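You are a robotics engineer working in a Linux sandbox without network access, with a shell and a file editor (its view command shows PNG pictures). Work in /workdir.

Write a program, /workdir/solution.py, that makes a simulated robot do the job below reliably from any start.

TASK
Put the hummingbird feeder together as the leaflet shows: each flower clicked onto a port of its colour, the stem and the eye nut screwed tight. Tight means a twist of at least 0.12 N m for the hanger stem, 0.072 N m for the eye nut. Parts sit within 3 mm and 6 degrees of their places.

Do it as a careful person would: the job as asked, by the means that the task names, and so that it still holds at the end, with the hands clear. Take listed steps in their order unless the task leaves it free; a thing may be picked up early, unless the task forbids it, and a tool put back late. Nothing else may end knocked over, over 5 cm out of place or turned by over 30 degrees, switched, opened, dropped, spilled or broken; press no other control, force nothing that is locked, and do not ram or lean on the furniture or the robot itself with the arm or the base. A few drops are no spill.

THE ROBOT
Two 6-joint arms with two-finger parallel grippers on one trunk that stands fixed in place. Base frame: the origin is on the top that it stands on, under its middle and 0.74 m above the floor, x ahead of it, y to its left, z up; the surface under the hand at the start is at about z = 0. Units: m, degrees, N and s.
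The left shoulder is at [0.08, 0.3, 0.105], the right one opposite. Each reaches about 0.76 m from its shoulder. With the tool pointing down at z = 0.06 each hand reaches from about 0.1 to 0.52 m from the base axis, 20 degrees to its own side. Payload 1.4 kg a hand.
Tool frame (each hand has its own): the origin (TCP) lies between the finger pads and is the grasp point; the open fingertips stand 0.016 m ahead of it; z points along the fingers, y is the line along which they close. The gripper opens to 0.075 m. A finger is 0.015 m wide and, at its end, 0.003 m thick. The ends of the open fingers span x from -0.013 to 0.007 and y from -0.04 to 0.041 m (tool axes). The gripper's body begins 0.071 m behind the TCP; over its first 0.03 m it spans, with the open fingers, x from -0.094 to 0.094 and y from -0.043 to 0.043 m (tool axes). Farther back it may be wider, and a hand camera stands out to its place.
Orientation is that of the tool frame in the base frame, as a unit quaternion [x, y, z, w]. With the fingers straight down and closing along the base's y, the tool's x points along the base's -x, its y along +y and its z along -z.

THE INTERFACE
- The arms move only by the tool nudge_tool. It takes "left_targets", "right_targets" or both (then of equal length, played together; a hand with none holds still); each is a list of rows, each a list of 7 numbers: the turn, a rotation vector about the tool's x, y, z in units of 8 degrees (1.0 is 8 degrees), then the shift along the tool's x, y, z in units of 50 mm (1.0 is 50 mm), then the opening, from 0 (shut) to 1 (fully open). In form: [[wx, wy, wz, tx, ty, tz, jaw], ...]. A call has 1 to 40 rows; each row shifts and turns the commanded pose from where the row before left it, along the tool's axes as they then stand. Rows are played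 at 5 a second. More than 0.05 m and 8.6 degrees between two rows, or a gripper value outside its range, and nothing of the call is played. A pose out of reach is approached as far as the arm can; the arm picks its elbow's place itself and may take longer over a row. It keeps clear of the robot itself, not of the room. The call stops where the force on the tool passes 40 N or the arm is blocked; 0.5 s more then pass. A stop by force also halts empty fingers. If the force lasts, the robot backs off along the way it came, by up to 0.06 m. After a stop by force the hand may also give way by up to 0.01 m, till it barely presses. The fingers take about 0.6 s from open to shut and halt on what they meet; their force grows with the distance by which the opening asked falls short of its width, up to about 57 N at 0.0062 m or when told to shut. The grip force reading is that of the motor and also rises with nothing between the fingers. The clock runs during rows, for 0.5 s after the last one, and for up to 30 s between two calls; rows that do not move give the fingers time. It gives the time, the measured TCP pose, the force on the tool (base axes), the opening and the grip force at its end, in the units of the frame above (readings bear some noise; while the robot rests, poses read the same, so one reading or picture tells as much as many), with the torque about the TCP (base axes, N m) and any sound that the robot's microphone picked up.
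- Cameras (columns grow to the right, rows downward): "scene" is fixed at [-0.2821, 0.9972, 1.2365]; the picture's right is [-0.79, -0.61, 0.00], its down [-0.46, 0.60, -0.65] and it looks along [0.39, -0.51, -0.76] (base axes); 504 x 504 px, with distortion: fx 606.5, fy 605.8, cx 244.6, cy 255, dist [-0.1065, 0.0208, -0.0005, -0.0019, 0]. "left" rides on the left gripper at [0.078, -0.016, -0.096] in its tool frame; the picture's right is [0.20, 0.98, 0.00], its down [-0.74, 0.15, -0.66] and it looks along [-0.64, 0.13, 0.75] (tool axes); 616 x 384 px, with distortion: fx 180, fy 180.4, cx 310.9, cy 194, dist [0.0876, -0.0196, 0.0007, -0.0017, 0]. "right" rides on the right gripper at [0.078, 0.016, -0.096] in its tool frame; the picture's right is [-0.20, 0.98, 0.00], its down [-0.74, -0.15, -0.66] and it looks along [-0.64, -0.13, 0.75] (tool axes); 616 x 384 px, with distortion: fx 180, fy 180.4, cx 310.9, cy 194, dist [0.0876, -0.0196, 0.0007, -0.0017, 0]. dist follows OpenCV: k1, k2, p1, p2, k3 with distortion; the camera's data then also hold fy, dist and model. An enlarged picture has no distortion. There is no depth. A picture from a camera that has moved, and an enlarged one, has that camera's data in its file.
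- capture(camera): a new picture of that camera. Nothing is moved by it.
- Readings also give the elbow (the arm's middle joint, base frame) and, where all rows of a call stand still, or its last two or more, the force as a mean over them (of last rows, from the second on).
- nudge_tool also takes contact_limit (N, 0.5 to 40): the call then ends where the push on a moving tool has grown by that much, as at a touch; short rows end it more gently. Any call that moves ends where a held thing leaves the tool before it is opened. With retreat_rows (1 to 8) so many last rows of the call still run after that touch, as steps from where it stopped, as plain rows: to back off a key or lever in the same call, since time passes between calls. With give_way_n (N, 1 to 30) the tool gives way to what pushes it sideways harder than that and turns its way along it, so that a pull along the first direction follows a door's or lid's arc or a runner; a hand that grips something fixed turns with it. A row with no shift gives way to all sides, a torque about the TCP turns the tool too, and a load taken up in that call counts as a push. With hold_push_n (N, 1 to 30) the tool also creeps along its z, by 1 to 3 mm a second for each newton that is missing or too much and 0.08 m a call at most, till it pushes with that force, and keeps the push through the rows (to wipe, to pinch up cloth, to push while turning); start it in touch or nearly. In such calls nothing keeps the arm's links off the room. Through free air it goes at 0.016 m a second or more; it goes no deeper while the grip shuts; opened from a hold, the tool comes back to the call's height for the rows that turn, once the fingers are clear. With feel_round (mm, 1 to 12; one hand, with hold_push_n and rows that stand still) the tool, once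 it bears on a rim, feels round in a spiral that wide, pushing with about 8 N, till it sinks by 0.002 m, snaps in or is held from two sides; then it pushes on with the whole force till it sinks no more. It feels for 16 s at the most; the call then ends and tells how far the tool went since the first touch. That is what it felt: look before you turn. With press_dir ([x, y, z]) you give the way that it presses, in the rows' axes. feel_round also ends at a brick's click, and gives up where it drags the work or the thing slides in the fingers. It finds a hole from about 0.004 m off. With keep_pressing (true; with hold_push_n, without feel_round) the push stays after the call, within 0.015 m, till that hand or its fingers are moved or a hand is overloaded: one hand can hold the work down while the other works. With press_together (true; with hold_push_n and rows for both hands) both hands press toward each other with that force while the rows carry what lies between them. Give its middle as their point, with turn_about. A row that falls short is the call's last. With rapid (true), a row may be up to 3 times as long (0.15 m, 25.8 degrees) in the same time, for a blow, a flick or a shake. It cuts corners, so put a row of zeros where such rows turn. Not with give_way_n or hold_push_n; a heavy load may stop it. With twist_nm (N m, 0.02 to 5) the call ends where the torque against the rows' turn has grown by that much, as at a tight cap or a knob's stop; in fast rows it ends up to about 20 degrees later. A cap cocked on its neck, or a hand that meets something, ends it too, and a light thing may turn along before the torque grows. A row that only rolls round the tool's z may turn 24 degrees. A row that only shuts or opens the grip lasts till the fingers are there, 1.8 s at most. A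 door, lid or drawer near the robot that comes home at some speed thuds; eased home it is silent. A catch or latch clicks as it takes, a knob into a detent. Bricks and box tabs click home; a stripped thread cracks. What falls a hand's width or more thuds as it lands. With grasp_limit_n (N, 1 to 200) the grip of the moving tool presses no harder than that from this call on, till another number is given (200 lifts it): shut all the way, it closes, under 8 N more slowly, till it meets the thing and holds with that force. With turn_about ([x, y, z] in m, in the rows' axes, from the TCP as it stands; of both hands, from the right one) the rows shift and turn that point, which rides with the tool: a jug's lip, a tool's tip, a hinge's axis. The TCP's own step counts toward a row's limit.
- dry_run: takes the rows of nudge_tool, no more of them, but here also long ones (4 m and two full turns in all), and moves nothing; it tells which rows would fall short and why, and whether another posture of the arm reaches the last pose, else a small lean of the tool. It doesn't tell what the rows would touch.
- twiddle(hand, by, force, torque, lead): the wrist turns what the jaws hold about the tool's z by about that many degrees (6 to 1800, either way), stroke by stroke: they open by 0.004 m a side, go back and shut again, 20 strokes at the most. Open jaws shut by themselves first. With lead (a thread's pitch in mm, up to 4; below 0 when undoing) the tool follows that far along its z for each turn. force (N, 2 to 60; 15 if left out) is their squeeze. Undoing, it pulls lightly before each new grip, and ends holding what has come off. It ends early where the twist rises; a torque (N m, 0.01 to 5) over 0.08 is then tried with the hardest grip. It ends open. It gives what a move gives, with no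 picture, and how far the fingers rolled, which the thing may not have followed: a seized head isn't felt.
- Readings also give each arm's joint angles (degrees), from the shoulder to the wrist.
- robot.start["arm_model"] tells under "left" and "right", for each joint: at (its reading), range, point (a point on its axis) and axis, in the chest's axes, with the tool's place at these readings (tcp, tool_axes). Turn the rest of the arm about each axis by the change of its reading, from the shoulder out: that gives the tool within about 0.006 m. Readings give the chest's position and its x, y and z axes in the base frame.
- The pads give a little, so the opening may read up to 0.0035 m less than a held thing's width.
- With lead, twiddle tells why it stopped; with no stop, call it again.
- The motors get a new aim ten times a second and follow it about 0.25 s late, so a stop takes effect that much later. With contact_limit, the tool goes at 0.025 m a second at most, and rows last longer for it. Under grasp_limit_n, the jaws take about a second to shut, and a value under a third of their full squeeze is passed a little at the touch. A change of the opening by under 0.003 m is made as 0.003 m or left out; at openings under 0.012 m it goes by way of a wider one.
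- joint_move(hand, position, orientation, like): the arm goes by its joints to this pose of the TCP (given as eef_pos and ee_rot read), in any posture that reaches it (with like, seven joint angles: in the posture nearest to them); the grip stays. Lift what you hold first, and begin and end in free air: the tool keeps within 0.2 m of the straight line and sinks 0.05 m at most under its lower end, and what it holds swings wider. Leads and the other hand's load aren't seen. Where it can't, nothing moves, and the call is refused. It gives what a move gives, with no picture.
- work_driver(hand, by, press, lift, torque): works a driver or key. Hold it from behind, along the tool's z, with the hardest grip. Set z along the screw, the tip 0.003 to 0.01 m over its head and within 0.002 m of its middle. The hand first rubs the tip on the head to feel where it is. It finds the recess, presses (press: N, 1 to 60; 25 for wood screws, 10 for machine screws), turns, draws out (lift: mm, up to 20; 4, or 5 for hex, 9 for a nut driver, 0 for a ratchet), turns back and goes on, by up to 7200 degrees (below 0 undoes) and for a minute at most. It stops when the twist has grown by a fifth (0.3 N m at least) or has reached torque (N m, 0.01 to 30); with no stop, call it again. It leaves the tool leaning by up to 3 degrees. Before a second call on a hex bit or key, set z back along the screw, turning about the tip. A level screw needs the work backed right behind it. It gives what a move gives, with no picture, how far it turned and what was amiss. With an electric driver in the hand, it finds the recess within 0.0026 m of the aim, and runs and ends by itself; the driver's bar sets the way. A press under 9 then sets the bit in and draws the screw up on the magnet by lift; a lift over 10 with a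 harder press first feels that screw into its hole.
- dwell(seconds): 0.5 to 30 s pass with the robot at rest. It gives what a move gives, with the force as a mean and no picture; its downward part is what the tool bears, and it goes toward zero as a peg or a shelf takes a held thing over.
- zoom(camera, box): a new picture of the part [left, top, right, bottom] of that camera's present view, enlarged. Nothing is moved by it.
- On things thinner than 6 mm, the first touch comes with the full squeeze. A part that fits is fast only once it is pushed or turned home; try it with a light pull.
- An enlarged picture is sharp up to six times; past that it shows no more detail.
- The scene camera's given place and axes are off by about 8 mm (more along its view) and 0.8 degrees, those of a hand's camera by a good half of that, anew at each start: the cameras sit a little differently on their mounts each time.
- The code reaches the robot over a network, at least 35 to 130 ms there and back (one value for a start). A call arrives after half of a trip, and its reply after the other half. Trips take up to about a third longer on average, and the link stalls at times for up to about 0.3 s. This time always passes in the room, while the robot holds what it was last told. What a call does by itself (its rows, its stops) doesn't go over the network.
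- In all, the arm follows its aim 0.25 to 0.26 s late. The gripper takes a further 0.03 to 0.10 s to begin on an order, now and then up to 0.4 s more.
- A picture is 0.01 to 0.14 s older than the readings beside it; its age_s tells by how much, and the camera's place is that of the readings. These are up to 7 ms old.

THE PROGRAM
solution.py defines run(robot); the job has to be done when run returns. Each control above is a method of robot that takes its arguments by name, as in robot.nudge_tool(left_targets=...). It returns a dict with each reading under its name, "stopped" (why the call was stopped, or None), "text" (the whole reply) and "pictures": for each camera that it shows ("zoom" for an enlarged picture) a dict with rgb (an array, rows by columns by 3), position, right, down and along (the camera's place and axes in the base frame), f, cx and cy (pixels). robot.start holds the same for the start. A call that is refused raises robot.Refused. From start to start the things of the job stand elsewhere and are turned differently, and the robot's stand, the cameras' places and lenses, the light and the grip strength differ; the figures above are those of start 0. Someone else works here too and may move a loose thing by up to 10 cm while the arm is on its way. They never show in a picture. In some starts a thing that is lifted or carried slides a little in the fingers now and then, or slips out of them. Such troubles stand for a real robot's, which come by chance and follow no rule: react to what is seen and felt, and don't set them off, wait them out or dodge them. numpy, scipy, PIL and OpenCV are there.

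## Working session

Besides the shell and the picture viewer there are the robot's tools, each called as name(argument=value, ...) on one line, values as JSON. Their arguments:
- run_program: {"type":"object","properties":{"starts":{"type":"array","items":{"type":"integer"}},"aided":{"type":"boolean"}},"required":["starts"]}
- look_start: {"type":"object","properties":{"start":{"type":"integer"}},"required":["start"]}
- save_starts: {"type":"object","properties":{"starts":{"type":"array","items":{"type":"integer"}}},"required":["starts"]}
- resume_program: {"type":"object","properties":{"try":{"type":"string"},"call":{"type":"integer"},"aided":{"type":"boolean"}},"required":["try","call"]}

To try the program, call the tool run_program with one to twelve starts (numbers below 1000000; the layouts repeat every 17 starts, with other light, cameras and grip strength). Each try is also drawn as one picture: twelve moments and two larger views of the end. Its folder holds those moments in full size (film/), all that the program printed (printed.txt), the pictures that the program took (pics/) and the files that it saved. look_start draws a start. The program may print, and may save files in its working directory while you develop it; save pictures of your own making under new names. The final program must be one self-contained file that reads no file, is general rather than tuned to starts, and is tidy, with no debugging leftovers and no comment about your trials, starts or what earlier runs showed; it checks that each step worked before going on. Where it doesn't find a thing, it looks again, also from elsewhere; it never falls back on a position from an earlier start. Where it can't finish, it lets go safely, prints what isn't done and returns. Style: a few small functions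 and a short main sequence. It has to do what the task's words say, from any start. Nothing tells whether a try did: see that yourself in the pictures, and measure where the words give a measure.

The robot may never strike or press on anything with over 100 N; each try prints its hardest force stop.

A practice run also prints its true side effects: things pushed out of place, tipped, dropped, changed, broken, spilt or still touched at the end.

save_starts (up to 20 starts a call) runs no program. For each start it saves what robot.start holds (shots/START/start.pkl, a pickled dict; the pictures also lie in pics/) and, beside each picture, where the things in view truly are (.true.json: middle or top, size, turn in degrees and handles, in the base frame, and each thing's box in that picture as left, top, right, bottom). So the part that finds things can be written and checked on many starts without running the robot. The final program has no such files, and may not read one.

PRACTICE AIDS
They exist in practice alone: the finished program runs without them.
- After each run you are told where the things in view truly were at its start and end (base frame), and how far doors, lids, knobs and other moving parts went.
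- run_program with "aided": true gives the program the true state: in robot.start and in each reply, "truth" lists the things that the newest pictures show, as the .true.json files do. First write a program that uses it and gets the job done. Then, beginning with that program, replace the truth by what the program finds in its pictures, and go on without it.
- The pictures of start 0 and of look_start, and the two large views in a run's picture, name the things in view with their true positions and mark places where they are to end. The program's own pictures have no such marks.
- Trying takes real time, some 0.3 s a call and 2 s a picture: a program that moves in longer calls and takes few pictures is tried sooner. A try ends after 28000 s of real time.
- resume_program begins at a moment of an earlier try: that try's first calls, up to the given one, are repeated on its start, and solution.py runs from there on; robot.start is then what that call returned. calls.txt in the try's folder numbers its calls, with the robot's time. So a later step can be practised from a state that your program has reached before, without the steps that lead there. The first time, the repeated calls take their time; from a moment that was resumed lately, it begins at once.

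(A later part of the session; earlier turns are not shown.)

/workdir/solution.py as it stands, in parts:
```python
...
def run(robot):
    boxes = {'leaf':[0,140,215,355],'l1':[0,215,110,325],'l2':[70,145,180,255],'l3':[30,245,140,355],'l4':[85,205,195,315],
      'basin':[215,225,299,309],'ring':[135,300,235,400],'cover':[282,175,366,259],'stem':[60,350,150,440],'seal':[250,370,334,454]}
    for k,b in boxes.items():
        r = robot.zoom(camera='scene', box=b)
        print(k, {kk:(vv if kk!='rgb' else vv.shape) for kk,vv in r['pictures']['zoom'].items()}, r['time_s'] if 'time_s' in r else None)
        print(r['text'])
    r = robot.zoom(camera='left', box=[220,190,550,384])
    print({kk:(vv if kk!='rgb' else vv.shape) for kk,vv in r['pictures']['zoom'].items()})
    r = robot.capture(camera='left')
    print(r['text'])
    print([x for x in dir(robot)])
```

View /tmp/a.png

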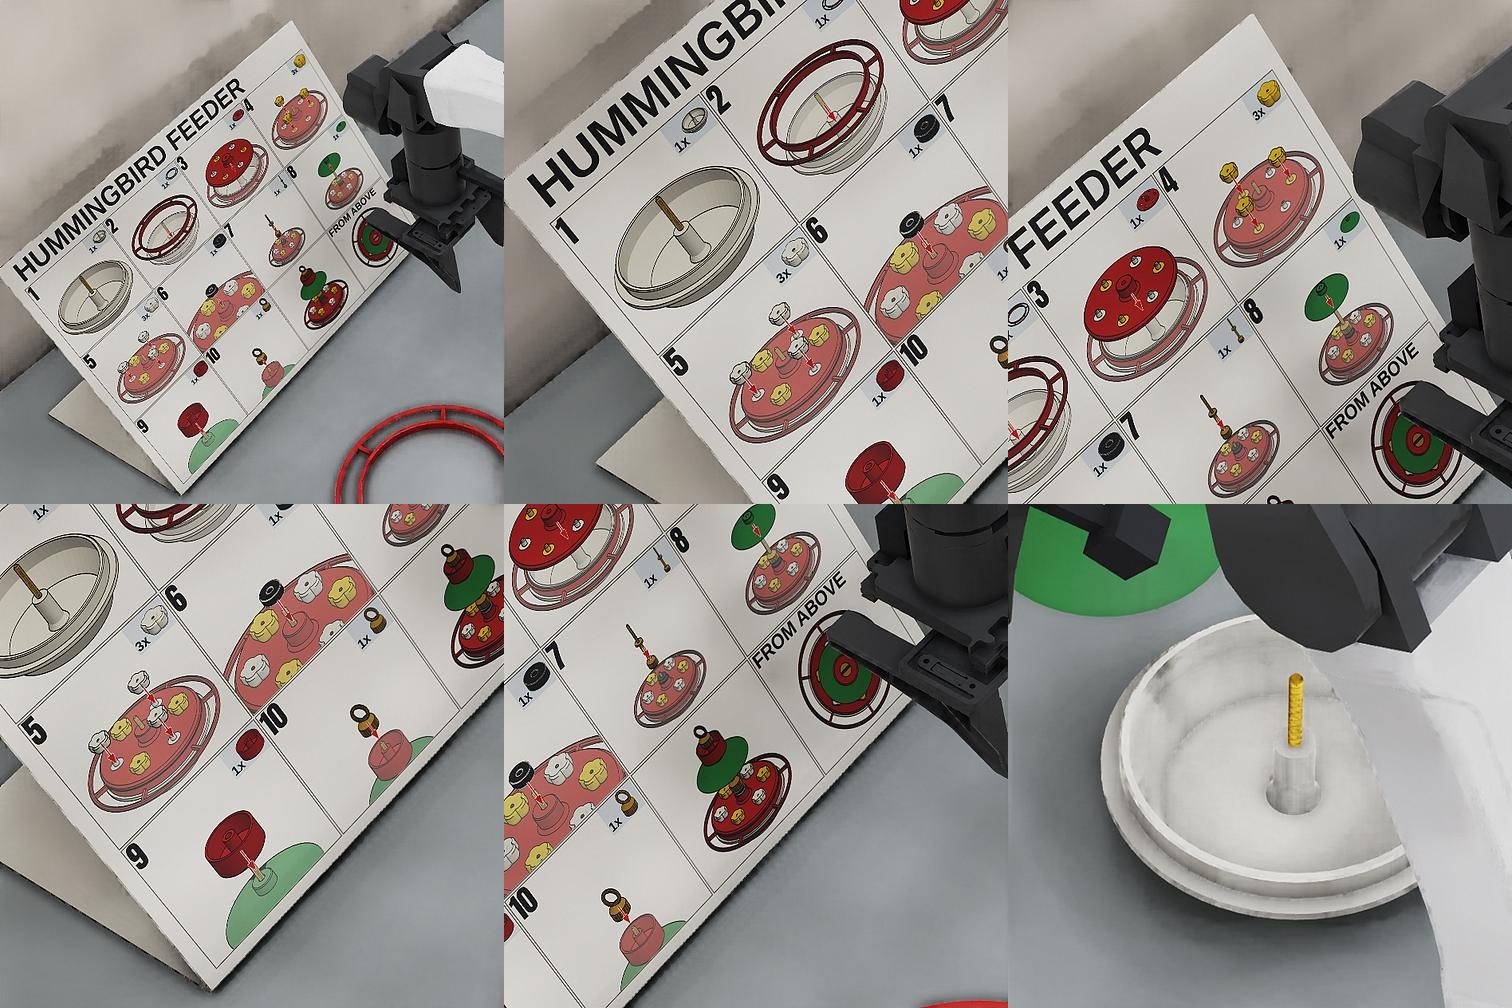

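View /tmp/b.png

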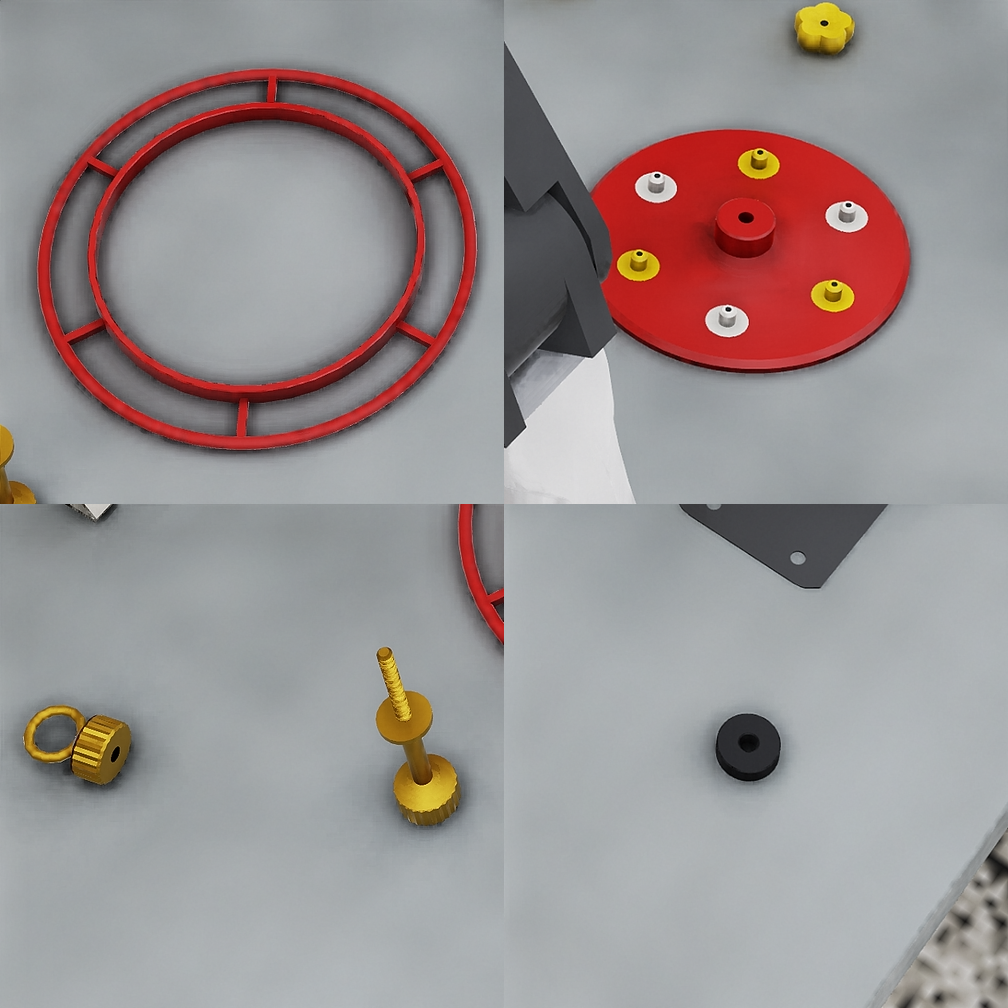

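```bash
cd /workdir; python3 - <<'EOF'
import json,pickle
import numpy as np
import PIL.Image, PIL.ImageDraw
W=PIL.Image.new('RGB',(1600,1500),'white')
for s in range(17):
    T={}
    allt=[]
    for c in ['scene','left','right']:
        for t in json.load(open(f'shots/{s}/pics/000_{c}.true.json'))['things']:
            if not any(t['name']==u['name'] and t['centre']==u['centre'] for u in allt): allt.append(t)
    d=pickle.load(open(f'shots/{s}/start.pkl','rb'))
    print('==',s,'L',d['left_eef_pos'],'R',d['right_eef_pos'],'chest',d['chest position'],'cam',d['pictures']['scene']['position'],d['pictures']['scene']['f'],d['pictures']['left']['f'],d['pictures']['right']['f'], d['pictures']['scene']['rgb'].shape, d['pictures']['left']['rgb'].shape)
    print('   '+'; '.join(f"{t['name'].replace('feeding flower','')} {t['centre'][0]:.2f},{t['centre'][1]:.2f}"+(f" z{t['centre'][2]} y{t['yaw']} t{t['tilt']}" if t['name'] in('eye nut',) else '') for t in allt))
    dr=PIL.ImageDraw.Draw(W)
    ox,oy=400*(s%4)+200,300*(s//4)+240
    S=230
    P=lambda x,y:(ox-y*S,oy-x*S)
    col={'nectar basin':'gray','perch ring':'red','feeder cover':'darkred','sealing ring':'black','rain guard':'green','ant moat':'magenta','yellow feeding flower':'gold','white feeding flower':'cyan','hanger stem':'blue','eye nut':'orange'}
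    for t in allt:
        x,y,_=t['centre']
        if t['name'] in col:
            r=t['size'][0]/2*S
            u,v=P(x,y); dr.ellipse([u-r,v-r,u+r,v+r],outline=col[t['name']],fill=col[t['name']] if r<8 else None,width=2)
        elif t['name']=='leaflet':
            a=np.radians(t['yaw']); ex=np.array([np.cos(a),np.sin(a)]);ey=np.array([-ex[1],ex[0]])
            dr.polygon([P(*(np.array([x,y])+i*ex*.21+j*ey*.0965)) for i,j in[(-1,-1),(-1,1),(1,1),(1,-1)]],outline='black')
    for y in (.3,-.3):
        u,v=P(.06,y); dr.rectangle([u-8,v-8,u+8,v+8],fill='black')
        dr.ellipse([u-.5*S,v-.5*S,u+.5*S,v+.5*S],outline=(220,220,220))
    dr.text((ox-190,oy-230),str(s),fill='black')
W.save('/tmp/a.png')
EOF
```

```text
== 0 L [0.3974, 0.2943, 0.1146] R [0.3976, -0.2949, 0.1222] chest [-0.0, 0.0001, 0.105] cam [-0.2821  0.9972  1.2365] 606.5 180.0 180.0 (504, 504, 3) (384, 616, 3)
   nectar basin 0.29,0.19; perch ring 0.30,0.49; feeder cover 0.28,-0.08; sealing ring 0.01,0.47; rain guard 0.46,0.11; ant moat 0.44,-0.03; yellow  0.57,-0.07; white  0.04,-0.12; yellow  0.33,-0.23; white  0.15,0.15; yellow  0.46,-0.18; white  0.07,0.10; hanger stem 0.29,0.66; eye nut 0.42,0.73 z0.013 y108.0 t90; leaflet 0.61,0.45; notched upright 0.36,-0.71
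== 1 L [0.3977, 0.2948, 0.1144] R [0.092, -0.6395, 0.1208] chest [-0.0001, -0.0001, 0.1049] cam [-0.1088  0.7648  0.4436] 528.7 180.0 180.0 (504, 504, 3) (384, 616, 3)
   nectar basin 0.26,-0.18; perch ring 0.24,0.10; feeder cover 0.12,-0.47; sealing ring 0.31,0.34; rain guard 0.46,-0.38; ant moat 0.18,-0.67; yellow  0.32,-0.56; white  0.34,-0.65; yellow  0.29,-0.47; white  0.41,-0.65; yellow  0.50,-0.61; white  0.14,-0.34; hanger stem 0.33,0.27; eye nut 0.42,0.04 z0.013 y-1.0 t90; leaflet 0.58,0.01
== 2 L [0.396, 0.2943, 0.1149] R [0.3976, -0.2945, 0.122] chest [-0.0, 0.0001, 0.105] cam [-0.3827  1.0248  0.8669] 620.5 180.0 180.0 (504, 504, 3) (384, 616, 3)
   nectar basin 0.27,0.04; perch ring 0.30,0.27; feeder cover 0.28,-0.19; sealing ring 0.14,0.43; rain guard 0.55,-0.09; ant moat 0.41,-0.30; yellow  0.43,-0.42; white  0.15,-0.27; yellow  0.21,-0.31; white  0.54,-0.29; yellow  0.22,-0.37; white  0.10,-0.06; hanger stem 0.31,0.42; eye nut 0.23,0.49 z0.013 y149.0 t90; leaflet 0.57,0.27
== 3 L [0.399, 0.295, 0.1212] R [0.167, -0.5349, 0.1222] chest [0.0, 0.0001, 0.105] cam [ 0.057  -0.8573  0.8823] 429.6 180.0 180.0 (504, 504, 3) (384, 616, 3)
   nectar basin 0.36,-0.16; perch ring 0.24,0.10; feeder cover 0.23,-0.42; sealing ring 0.45,0.14; rain guard 0.59,-0.31; ant moat 0.50,-0.45; yellow  0.18,-0.58; white  0.24,-0.70; yellow  0.41,-0.50; white  0.49,-0.59; yellow  0.60,-0.48; white  0.20,-0.64; hanger stem 0.43,0.22; eye nut 0.35,0.33 z0.013 y-173.0 t90; leaflet 0.60,0.03
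== 4 L [0.3983, 0.2952, 0.1105] R [0.1865, -0.63, 0.1176] chest [-0.0, 0.0, 0.105] cam [-0.1735  0.3843  0.9648] 438.7 180.0 180.0 (504, 504, 3) (384, 616, 3)
   nectar basin 0.28,-0.22; perch ring 0.30,0.01; feeder cover 0.23,-0.45; sealing ring 0.12,-0.05; rain guard 0.46,-0.37; ant moat 0.42,-0.50; yellow  0.40,-0.59; white  0.11,-0.59; yellow  0.29,-0.69; white  0.04,-0.44; yellow  0.28,-0.61; white  0.44,-0.67; hanger stem 0.22,0.21; eye nut 0.06,0.11 z0.013 y-164.0 t90; leaflet 0.57,-0.08
== 5 L [0.3968, 0.295, 0.1149] R [0.3979, -0.2951, 0.1219] chest [-0.0, -0.0001, 0.1051] cam [-0.4481  1.3318  0.8835] 615.6 180.0 180.0 (504, 504, 3) (384, 616, 3)
   nectar basin 0.26,0.27; perch ring 0.14,0.53; feeder cover 0.18,0.06; sealing ring 0.03,0.75; rain guard 0.52,0.18; ant moat 0.45,0.01; yellow  0.30,-0.28; white  0.25,-0.17; white  0.26,-0.08; yellow  0.14,-0.12; white  0.42,-0.20; hanger stem 0.32,0.57; eye nut 0.39,0.73 z0.013 y-171.0 t90; leaflet 0.56,0.52; notched upright 0.32,-0.67; green treat drum 0.20,-0.68
== 6 L [0.3974, 0.295, 0.1183] R [0.3974, -0.2945, 0.125] chest [-0.0, -0.0001, 0.1048] cam [-0.6908 -1.0912  1.3212] 620.5 180.0 180.0 (504, 504, 3) (384, 616, 3)
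   nectar basin 0.24,-0.11; perch ring 0.30,0.15; feeder cover 0.22,-0.35; rain guard 0.42,-0.28; ant moat 0.56,-0.47; yellow  0.21,-0.51; white  0.35,-0.42; yellow  0.24,-0.60; white  0.42,-0.43; yellow  0.60,-0.22; white  0.44,-0.09; hanger stem 0.34,0.32; eye nut 0.05,0.14 z0.013 y145.0 t90; leaflet 0.63,0.07
== 7 L [0.3976, 0.2944, 0.1152] R [0.3983, -0.2953, 0.1221] chest [-0.0002, -0.0001, 0.1049] cam [-0.3782 -0.8751  1.0831] 529.4 180.0 180.0 (504, 504, 3) (384, 616, 3)
   nectar basin 0.17,-0.11; perch ring 0.29,0.18; feeder cover 0.27,-0.33; sealing ring 0.15,0.21; rain guard 0.45,-0.23; ant moat 0.55,-0.39; yellow  0.11,-0.54; white  0.12,-0.39; yellow  0.23,-0.51; white  0.56,-0.23; yellow  0.34,-0.51; white  0.41,-0.46; hanger stem 0.25,0.35; eye nut 0.12,0.12 z0.013 y-149.0 t90; leaflet 0.58,0.07
== 8 L [0.3971, 0.2943, 0.1144] R [0.3985, -0.2952, 0.122] chest [-0.0001, -0.0001, 0.1051] cam [-0.1925 -0.677   0.4279] 388.6 180.0 180.0 (504, 504, 3) (384, 616, 3)
   nectar basin 0.32,0.22; perch ring 0.21,0.49; feeder cover 0.20,-0.03; rain guard 0.59,0.07; ant moat 0.34,-0.30; yellow  0.55,-0.19; white  0.40,0.03; white  0.10,0.18; yellow  0.55,-0.04; white  0.48,-0.06; hanger stem 0.39,0.59; eye nut 0.34,0.68 z0.013 y-147.0 t90; leaflet 0.62,0.44; notched upright 0.36,-0.71
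== 9 L [0.3977, 0.2943, 0.1146] R [0.3983, -0.2946, 0.1224] chest [0.0001, 0.0, 0.1049] cam [-0.2999 -0.3459  1.4943] 524.2 180.0 180.0 (504, 504, 3) (384, 616, 3)
   nectar basin 0.30,-0.19; perch ring 0.26,0.03; feeder cover 0.29,-0.40; sealing ring 0.18,0.24; rain guard 0.52,-0.34; ant moat 0.47,-0.53; yellow  0.13,-0.47; white  0.32,-0.61; yellow  0.39,-0.61; white  0.03,-0.61; yellow  0.30,-0.54; white  0.12,-0.62; hanger stem 0.49,0.23; eye nut 0.28,0.29 z0.013 y-5.0 t90; leaflet 0.63,0.04
== 10 L [0.3968, 0.294, 0.1153] R [0.3987, -0.2951, 0.1222] chest [0.0, -0.0001, 0.105] cam [-0.2262 -0.0551  1.4247] 538.4 180.0 180.0 (504, 504, 3) (384, 616, 3)
   nectar basin 0.26,0.20; perch ring 0.35,0.45; feeder cover 0.16,-0.01; sealing ring 0.06,0.46; rain guard 0.45,0.09; ant moat 0.52,-0.07; yellow  0.19,-0.25; white  0.13,-0.15; yellow  0.44,-0.18; white  0.25,-0.15; yellow  0.34,-0.28; white  0.25,-0.20; hanger stem 0.47,0.59; eye nut 0.26,0.60 z0.013 y61.0 t90; leaflet 0.64,0.39; notched upright 0.36,-0.71
== 11 L [0.3977, 0.295, 0.1058] R [0.3979, -0.2946, 0.1241] chest [-0.0001, 0.0001, 0.1051] cam [-0.431  -1.3301  1.2594] 620.5 180.0 180.0 (504, 504, 3) (384, 616, 3)
   nectar basin 0.27,-0.09; perch ring 0.29,0.19; feeder cover 0.30,-0.32; sealing ring 0.38,0.40; rain guard 0.49,-0.23; ant moat 0.56,-0.38; white  0.27,-0.46; yellow  0.26,-0.55; white  0.21,-0.60; yellow  0.47,-0.52; white  0.05,-0.45; hanger stem 0.29,0.37; eye nut 0.48,0.16 z0.013 y132.0 t90; leaflet 0.62,0.09
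== 12 L [0.3979, 0.295, 0.1149] R [0.2696, -0.4643, 0.1227] chest [0.0001, 0.0002, 0.105] cam [-0.1301  0.215   1.5172] 503.1 180.0 180.0 (504, 504, 3) (384, 616, 3)
   nectar basin 0.26,-0.00; perch ring 0.32,0.24; feeder cover 0.26,-0.20; sealing ring 0.27,0.48; rain guard 0.46,-0.13; ant moat 0.27,-0.41; yellow  0.17,-0.40; white  0.18,-0.35; yellow  0.46,-0.28; white  0.54,-0.42; yellow  0.57,-0.34; white  0.39,-0.33; hanger stem 0.25,0.43; eye nut 0.17,0.54 z0.013 y-134.0 t90; leaflet 0.60,0.25
== 13 L [0.3969, 0.2947, 0.1138] R [0.3983, -0.2948, 0.1217] chest [-0.0001, -0.0002, 0.105] cam [-0.2151 -0.6805  0.9478] 380.0 180.0 180.0 (504, 504, 3) (384, 616, 3)
   nectar basin 0.30,-0.19; perch ring 0.33,0.08; feeder cover 0.33,-0.41; sealing ring 0.07,0.05; rain guard 0.58,-0.47; ant moat 0.30,-0.56; yellow  0.17,-0.62; white  0.41,-0.58; yellow  0.24,-0.64; white  0.18,-0.44; yellow  0.02,-0.43; white  0.54,-0.26; hanger stem 0.36,0.24; eye nut 0.27,0.26 z0.013 y-80.0 t90; leaflet 0.60,0.02
== 14 L [0.3977, 0.2941, 0.1146] R [0.3975, -0.2954, 0.1222] chest [-0.0002, -0.0002, 0.1049] cam [-0.2914  1.322   0.8639] 620.5 180.0 180.0 (504, 504, 3) (384, 616, 3)
   nectar basin 0.24,0.28; perch ring 0.28,0.50; feeder cover 0.24,0.03; sealing ring 0.28,0.77; rain guard 0.52,0.14; ant moat 0.25,-0.22; white  0.14,-0.12; yellow  0.16,-0.23; white  0.39,0.06; white  -0.00,0.08; hanger stem 0.25,0.68; eye nut 0.03,0.65 z0.013 y165.0 t90; leaflet 0.54,0.49; notched upright 0.32,-0.67
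== 15 L [0.3983, 0.2946, 0.1145] R [0.3984, -0.295, 0.1219] chest [-0.0002, 0.0, 0.1049] cam [-0.2716 -0.7713  1.2346] 620.5 180.0 180.0 (504, 504, 3) (384, 616, 3)
   nectar basin 0.23,-0.03; perch ring 0.32,0.21; feeder cover 0.23,-0.25; sealing ring 0.33,0.41; rain guard 0.40,-0.18; ant moat 0.20,-0.45; yellow  0.40,-0.29; white  0.37,-0.41; yellow  0.38,-0.47; white  0.03,-0.15; yellow  0.27,-0.40; white  0.03,-0.42; hanger stem 0.34,0.37; eye nut 0.16,0.26 z0.013 y-6.0 t90; leaflet 0.58,0.06
== 16 L [0.3982, 0.295, 0.1146] R [0.1866, -0.6296, 0.1175] chest [-0.0, -0.0, 0.105] cam [-0.5228 -1.0783  1.0288] 620.5 180.0 180.0 (504, 504, 3) (384, 616, 3)
   nectar basin 0.29,-0.23; perch ring 0.23,0.04; feeder cover 0.28,-0.44; sealing ring 0.31,0.21; rain guard 0.49,-0.41; ant moat 0.10,-0.51; yellow  0.15,-0.44; yellow  0.33,-0.58; white  0.05,-0.71; yellow  0.10,-0.64; white  0.44,-0.58; hanger stem 0.43,0.17; eye nut 0.13,0.20 z0.013 y-111.0 t90; leaflet 0.56,-0.10
```

View /tmp/a.png

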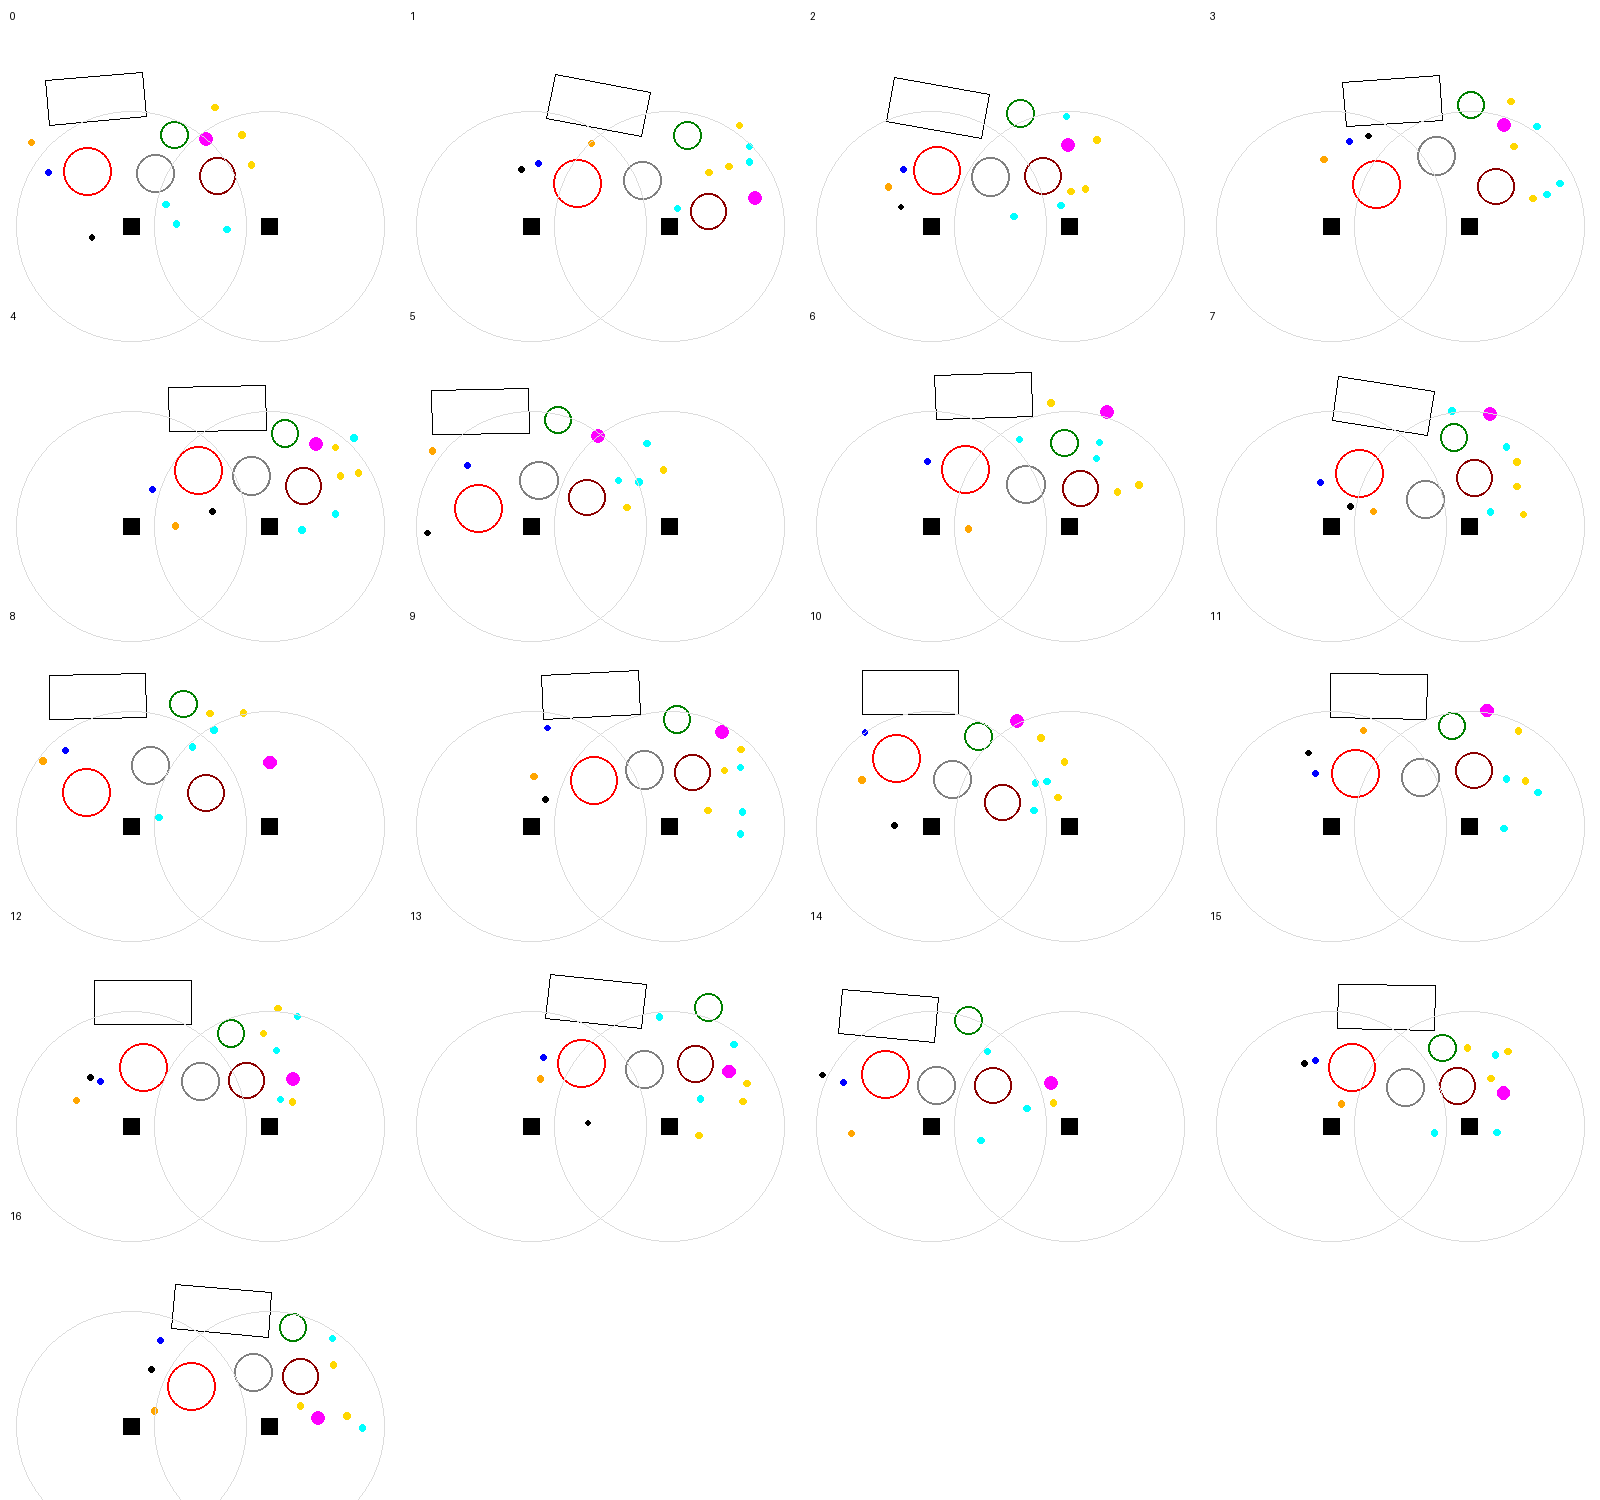

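View /tmp/sheet1.png

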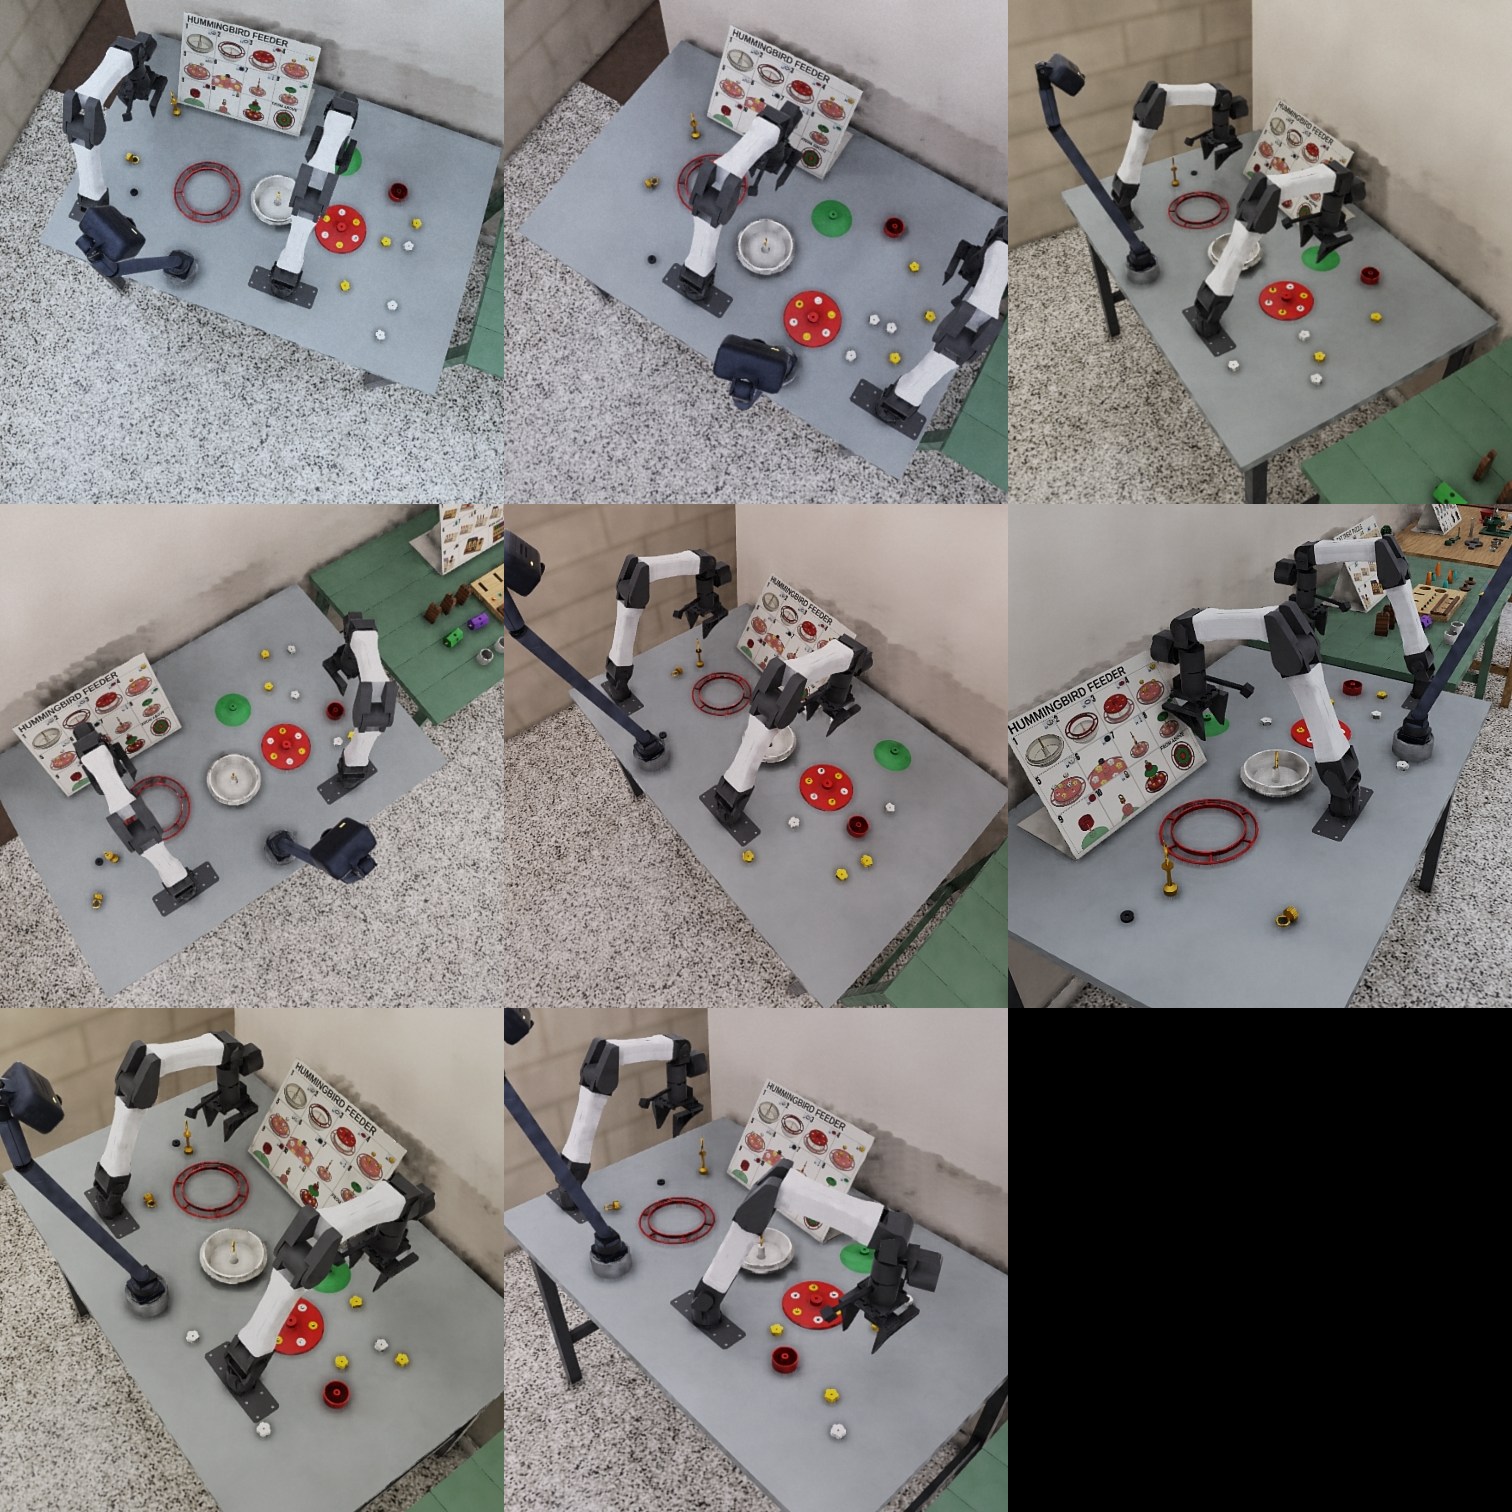

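```bash
mkdir -p /workdir/dev; cd /workdir; python3 - <<'EOF'
import pickle,numpy as np
from scipy.spatial.transform import Rotation as Rot
np.set_printoptions(precision=4,suppress=True)
for s in [0,1,5]:
  d=pickle.load(open(f'shots/{s}/start.pkl','rb'))
  for h in ['left','right']:
    m=d['arm_model'][h]
    P=np.array(m['point']);A=np.array(m['axis']);at=np.array(m['at']);T=np.array(m['tcp']);R=np.array(m['tool_axes']).T
    # bring to q=[0,0,0,90,90,90,0]
    q=np.array([0,0,0,90,90,90,0.])
    P=P.copy();A=A.copy()
    for i in range(7):
        if i==2: continue
        r=Rot.from_rotvec(A[i]/np.linalg.norm(A[i])*np.radians(q[i]-at[i])).as_matrix()
        P[i+1:]=(P[i+1:]-P[i])@r.T+P[i]; A[i+1:]=A[i+1:]@r.T; T=r@(T-P[i])+P[i]; R=r@R
    print(s,h,m['range'] if s==0 else ''); print(np.hstack([P,A])[[0,1,3,4,5,6]]); print(T,R.T.ravel())
    p=d['pictures'][h]; Rt=Rot.from_quat(d[h+'_ee_rot']).as_matrix()
    print('cam in tool',Rt.T@(p['position']-d[h+'_eef_pos']),Rt.T@p['right'],Rt.T@p['along'],p['f'],p['fy'],p['cx'],p['cy'],p['dist'])
EOF
```

```text
0 left [[-148.0, 173.0], [-88.0, 118.0], [0.0, 0.0], [2.0, 175.0], [-88.0, 88.0], [2.0, 178.0], [-118.0, 118.0]]
[[ 0.06    0.3    -0.0409  0.      0.     -1.    ]
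 [ 0.08    0.3     0.     -0.0001  1.      0.    ]
 [ 0.0799  0.2999  0.264  -0.0001  1.      0.    ]
 [ 0.325   0.3     0.324  -0.0001  1.      0.    ]
 [ 0.3644  0.3     0.25    1.      0.     -0.0001]
 [ 0.325   0.3     0.2147  0.0001 -0.      1.    ]]
[0.281  0.3    0.0837] [-1.      0.      0.0001  0.0001  1.      0.0001 -0.0001  0.     -1.    ]
cam in tool [ 0.0785 -0.0165 -0.0968] [ 0.203   0.9792 -0.0003] [-0.6427  0.1334  0.7544] 180.0 180.4 310.9 194.0 [ 0.0876 -0.0196  0.0007 -0.0017  0.    ]
0 right [[-148.0, 173.0], [-88.0, 118.0], [0.0, 0.0], [2.0, 175.0], [-88.0, 88.0], [2.0, 178.0], [-118.0, 118.0]]
[[ 0.06   -0.3    -0.0409  0.      0.      1.    ]
 [ 0.08   -0.3    -0.      0.0001  1.      0.    ]
 [ 0.08   -0.3     0.2641  0.0001  1.      0.    ]
 [ 0.325  -0.3     0.324   0.0001  1.      0.    ]
 [ 0.3645 -0.3     0.25   -1.      0.0001  0.0001]
 [ 0.325  -0.3     0.2147 -0.0001  0.0001 -1.    ]]
[ 0.281  -0.3     0.0837] [-1.      0.      0.     -0.      1.      0.     -0.0001  0.0001 -1.    ]
cam in tool [ 0.0793  0.0157 -0.0963] [-0.2019  0.9794 -0.0007] [-0.6423 -0.1319  0.7551] 180.0 180.4 310.9 194.0 [ 0.0876 -0.0196  0.0007 -0.0017  0.    ]
1 left 
[[ 0.06    0.3    -0.0409  0.      0.     -1.    ]
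 [ 0.08    0.3     0.     -0.0001  1.      0.    ]
 [ 0.08    0.3     0.264  -0.0001  1.      0.    ]
 [ 0.325   0.3     0.324  -0.0001  1.      0.    ]
 [ 0.3645  0.3     0.25    1.      0.     -0.0001]
 [ 0.325   0.3     0.2148  0.0001  0.      1.    ]]
[0.281  0.3    0.0837] [-1.     -0.      0.0001 -0.0001  1.     -0.0001 -0.0001 -0.     -1.    ]
cam in tool [ 0.0781 -0.0162 -0.0969] [0.2023 0.9794 0.0016] [-0.642   0.1313  0.7553] 180.0 180.4 310.9 194.0 [ 0.0876 -0.0196  0.0007 -0.0017  0.    ]
1 right 
[[ 0.06   -0.3    -0.0409  0.      0.      1.    ]
 [ 0.08   -0.3     0.      0.      1.      0.    ]
 [ 0.08   -0.3     0.2641  0.      1.      0.    ]
 [ 0.3249 -0.3     0.3241  0.      1.      0.    ]
 [ 0.3645 -0.3     0.2501 -1.      0.     -0.0001]
 [ 0.3249 -0.3     0.2148  0.0001  0.0001 -1.    ]]
[ 0.2809 -0.3001  0.0837] [-1.      0.0001 -0.0001  0.      1.      0.0001  0.0001  0.0001 -1.    ]
cam in tool [ 0.0774  0.0162 -0.0961] [-0.2019  0.9794 -0.0002] [-0.6423 -0.1323  0.7549] 180.0 180.4 310.9 194.0 [ 0.0876 -0.0196  0.0007 -0.0017  0.    ]
5 left 
[[ 0.06    0.3    -0.0409  0.      0.     -1.    ]
 [ 0.08    0.3    -0.      0.      1.      0.    ]
 [ 0.08    0.3     0.264   0.      1.      0.    ]
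 [ 0.325   0.3     0.3241  0.      1.      0.    ]
 [ 0.3645  0.3     0.25    1.     -0.     -0.    ]
 [ 0.325   0.3     0.2147 -0.      0.      1.    ]]
[0.281  0.3    0.0838] [-1.      0.0001  0.      0.0001  1.     -0.0001  0.     -0.     -1.    ]
cam in tool [ 0.0779 -0.0161 -0.0971] [0.2031 0.9792 0.001 ] [-0.642   0.1324  0.7551] 180.0 180.4 310.9 194.0 [ 0.0876 -0.0196  0.0007 -0.0017  0.    ]
5 right 
[[ 0.06   -0.3    -0.0409  0.      0.      1.    ]
 [ 0.08   -0.3     0.     -0.0001  1.      0.    ]
 [ 0.08   -0.3     0.264  -0.0001  1.     -0.    ]
 [ 0.325  -0.3     0.3241 -0.0001  1.     -0.    ]
 [ 0.3645 -0.3     0.25   -1.     -0.0001  0.0001]
 [ 0.3249 -0.3     0.2147 -0.0001 -0.0001 -1.0001]]
[ 0.2809 -0.3     0.0838] [-1.      0.0001  0.0002  0.0001  1.     -0.     -0.0001 -0.0001 -1.0001]
cam in tool [ 0.0775  0.0164 -0.0963] [-0.2029  0.9792 -0.0004] [-0.6419 -0.1326  0.7552] 180.0 180.4 310.9 194.0 [ 0.0876 -0.0196  0.0007 -0.0017  0.    ]
```

```bash
cd /workdir; cat > solution.py <<'EOF'
import numpy as np, time, os
def run(robot):
    print(os.getcwd(), os.cpu_count())
    def n(**k):
        t=time.time(); r=robot.nudge_tool(**k)
        print('wall %.2f'%(time.time()-t), list(r['pictures'].keys()), r['time_s'], r['left_eef_pos'], r['left_ee_rot'], r['left_contact_force'], r['stopped'])
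        return r
    r=n(left_targets=[[0,0,0,0,0,0,1]])
    print(r['text'])
    r=n(left_targets=[[0,0,0,0,0,-1,1]])
    r=n(left_targets=[[0,0,0,0,0,0,1]]*3)
    r=n(left_targets=[[0,0,0,1,0,0,1]]*2)
    r=n(left_targets=[[0,0,0,0,0,0,1]]*3)
    for i in range(5): r=n(left_targets=[[0,0,0,0,0.02,0,1]])
    for i in range(8): r=n(left_targets=[[0,0,0,0,-0.02,0,1]])
    for i in range(5): r=n(left_targets=[[0,0,0,0.02,0,0,1]])
    for i in range(8): r=n(left_targets=[[0,0,0,-0.02,0,0,1]])
    t=time.time(); r=robot.capture(camera='left'); print(time.time()-t, r.keys())
    t=time.time(); r=robot.zoom(camera='left',box=[200,100,400,225]); print(time.time()-t, r.keys())
    t=time.time(); r=robot.dwell(seconds=1); print(time.time()-t, r['text'])
    t=time.time(); r=robot.dry_run(left_targets=[[0,0,0,-5,0,0,1]]); print(time.time()-t, r['text'])
    t=time.time(); r=robot.joint_move(hand='left',position=[0.2,0.45,0.2],orientation=[0,1,0,0]); print(time.time()-t, r['text'])
EOF
```

```text
(no output)
```

run_program(starts=[0])

```text
start 0: the program crashed; ended at 29 s after 36 calls; force stops 0; side effects: none; picture: runs/003_start0/film.png
truly, at the start (base frame, m): nectar basin middle [0.288, 0.194, 0.042], turned -93.0 degrees; perch ring middle [0.297, 0.489, 0.006], turned -83.0 degrees; feeder cover middle [0.279, -0.076, 0.011], turned -96.0 degrees; sealing ring middle [0.01, 0.469, 0.004], turned -52.0 degrees; rain guard middle [0.457, 0.111, 0.014], turned -86.0 degrees; ant moat middle [0.441, -0.027, 0.013], turned -74.0 degrees; yellow feeding flower middle [0.575, -0.065, 0.006], turned 72.0 degrees; white feeding flower middle [0.045, -0.117, 0.006], turned -17.0 degrees; yellow feeding flower middle [0.327, -0.225, 0.006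], turned -50.0 degrees; white feeding flower middle [0.155, 0.148, 0.006], turned -115.0 degrees; yellow feeding flower middle [0.457, -0.183, 0.006], turned 39.0 degrees; white feeding flower middle [0.069, 0.102, 0.006], turned -110.0 degrees; hanger stem middle [0.295, 0.66, 0.061], turned -90.0 degrees; eye nut middle [0.425, 0.733, 0.013], turned 108.0 degrees; leaflet middle [0.614, 0.452, 0.133], turned -85.0 degrees; notched upright middle [0.365, -0.715, 0.043], turned -82.0 degrees
truly, at the end (base frame, m): nectar basin middle [0.288, 0.194, 0.042], turned -93.0 degrees; perch ring middle [0.297, 0.489, 0.006], turned -83.0 degrees; feeder cover middle [0.279, -0.076, 0.011], turned -96.0 degrees; sealing ring middle [0.01, 0.469, 0.004], turned -52.0 degrees; rain guard middle [0.457, 0.111, 0.014], turned -86.0 degrees; ant moat middle [0.441, -0.027, 0.013], turned -74.0 degrees; yellow feeding flower middle [0.575, -0.065, 0.006], turned 72.0 degrees; white feeding flower middle [0.045, -0.117, 0.006], turned -17.0 degrees; yellow feeding flower middle [0.327, -0.225, 0.006], turned -50.0 degrees; yellow feeding flower middle [0.457, -0.183, 0.006], turned 39.0 degrees; white feeding flower middle [0.069, 0.102, 0.006], turned -110.0 degrees; hanger stem middle [0.295, 0.66, 0.061], turned -90.0 degrees; eye nut middle [0.425, 0.733, 0.013], turned 108.0 degrees; leaflet middle [0.614, 0.452, 0.133], turned -85.0 degrees; notched upright middle [0.365, -0.715, 0.043], turned -82.0 degrees
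1.0, -0.007, -0.011] [0.5, 1.4, 0.4] None
wall 1.67 [] 23.2 [0.295, 0.293, 0.1502] [0.0, 1.0, -0.007, -0.011] [-1.2, 0.8, -0.3] None
wall 0.90 [] 24.1 [0.2951, 0.293, 0.1502] [0.0, 1.0, -0.007, -0.011] [-1.4, 0.0, -1.5] None
wall 0.88 [] 24.9 [0.2951, 0.2929, 0.1502] [0.0, 1.0, -0.007, -0.011] [-2.3, 1.2, -1.9] None
wall 0.86 [] 25.7 [0.2952, 0.2929, 0.1503] [0.0, 1.0, -0.007, -0.011] [-2.8, 0.6, -2.1] None
wall 0.93 [] 26.5 [0.2953, 0.2929, 0.1503] [0.0, 1.0, -0.007, -0.01] [-3.9, 0.3, -2.1] None
1.2188687324523926 dict_keys(['stopped', 'text', 'taken', 'pictures'])
0.8602447509765625 dict_keys(['stopped', 'text', '3.14 times; it has an f, cx and cy of its own', 'pictures'])
1.5166780948638916 time_s: 28.4
left_eef_pos: [0.2955, 0.2928, 0.1504]
left_ee_rot: [0.0, 1.0, -0.007, -0.01]
left_contact_force: [-2.5, 0.4, -1.9]
left_mean force: [-3.51, 0.73, -2.18]
left_torque: [0.03, 0.01, -0.04]
left_width: 0.075
left_grasp_force: 0.0
left_joint angles: [1.0, 2.8, 0.0, 96.1, 82.3, 89.2, 1.0]
left_elbow: [0.0931, 0.2991, 0.3691]
right_eef_pos: [0.3976, -0.2948, 0.1222]
right_ee_rot: [0.003, 1.0, 0.006, -0.01]
right_contact_force: [0.5, -0.1, -0.1]
right_mean force: [-0.17, 0.21, -0.04]
right_torque: [0.01, -0.03, 0.01]
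right_width: 0.075
right_grasp_force: 0.0
right_joint angles: [0.5, 25.8, 0.0, 73.7, 81.7, 89.3, 0.8]
right_elbow: [0.1951, -0.2991, 0.3429]
chest position: [-0.0, 0.0001, 0.105]
chest axes: [[1.0, 0.0, 0.0], [0.0, 1.0, 0.0], [0.0, 0.0, 1.0]]
1.0906744003295898 left hand would fall short: row 1 (row 1: joint 4 at its end (1 is at the shoulder); short by 0.151 m and 0.0 degrees; no clear posture reaches the last pose from here; it does with the tool turned by [21.0, -21.0, 0.0] degrees about the base axes)
Traceback (most recent call last):
  File "solution.py", line 22, in run
    t=time.time(); r=robot.joint_move(hand='left',position=[0.2,0.45,0.2],orientation=[0,1,0,0]); print(time.time()-t, r['text'])
                     ~~~~~~~~~~~~~~~~^^^^^^^^^^^^^^^^^^^^^^^^^^^^^^^^^^^^^^^^^^^^^^^^^^^^^^^^^^^
Refused: it found no way there; nothing moved
```

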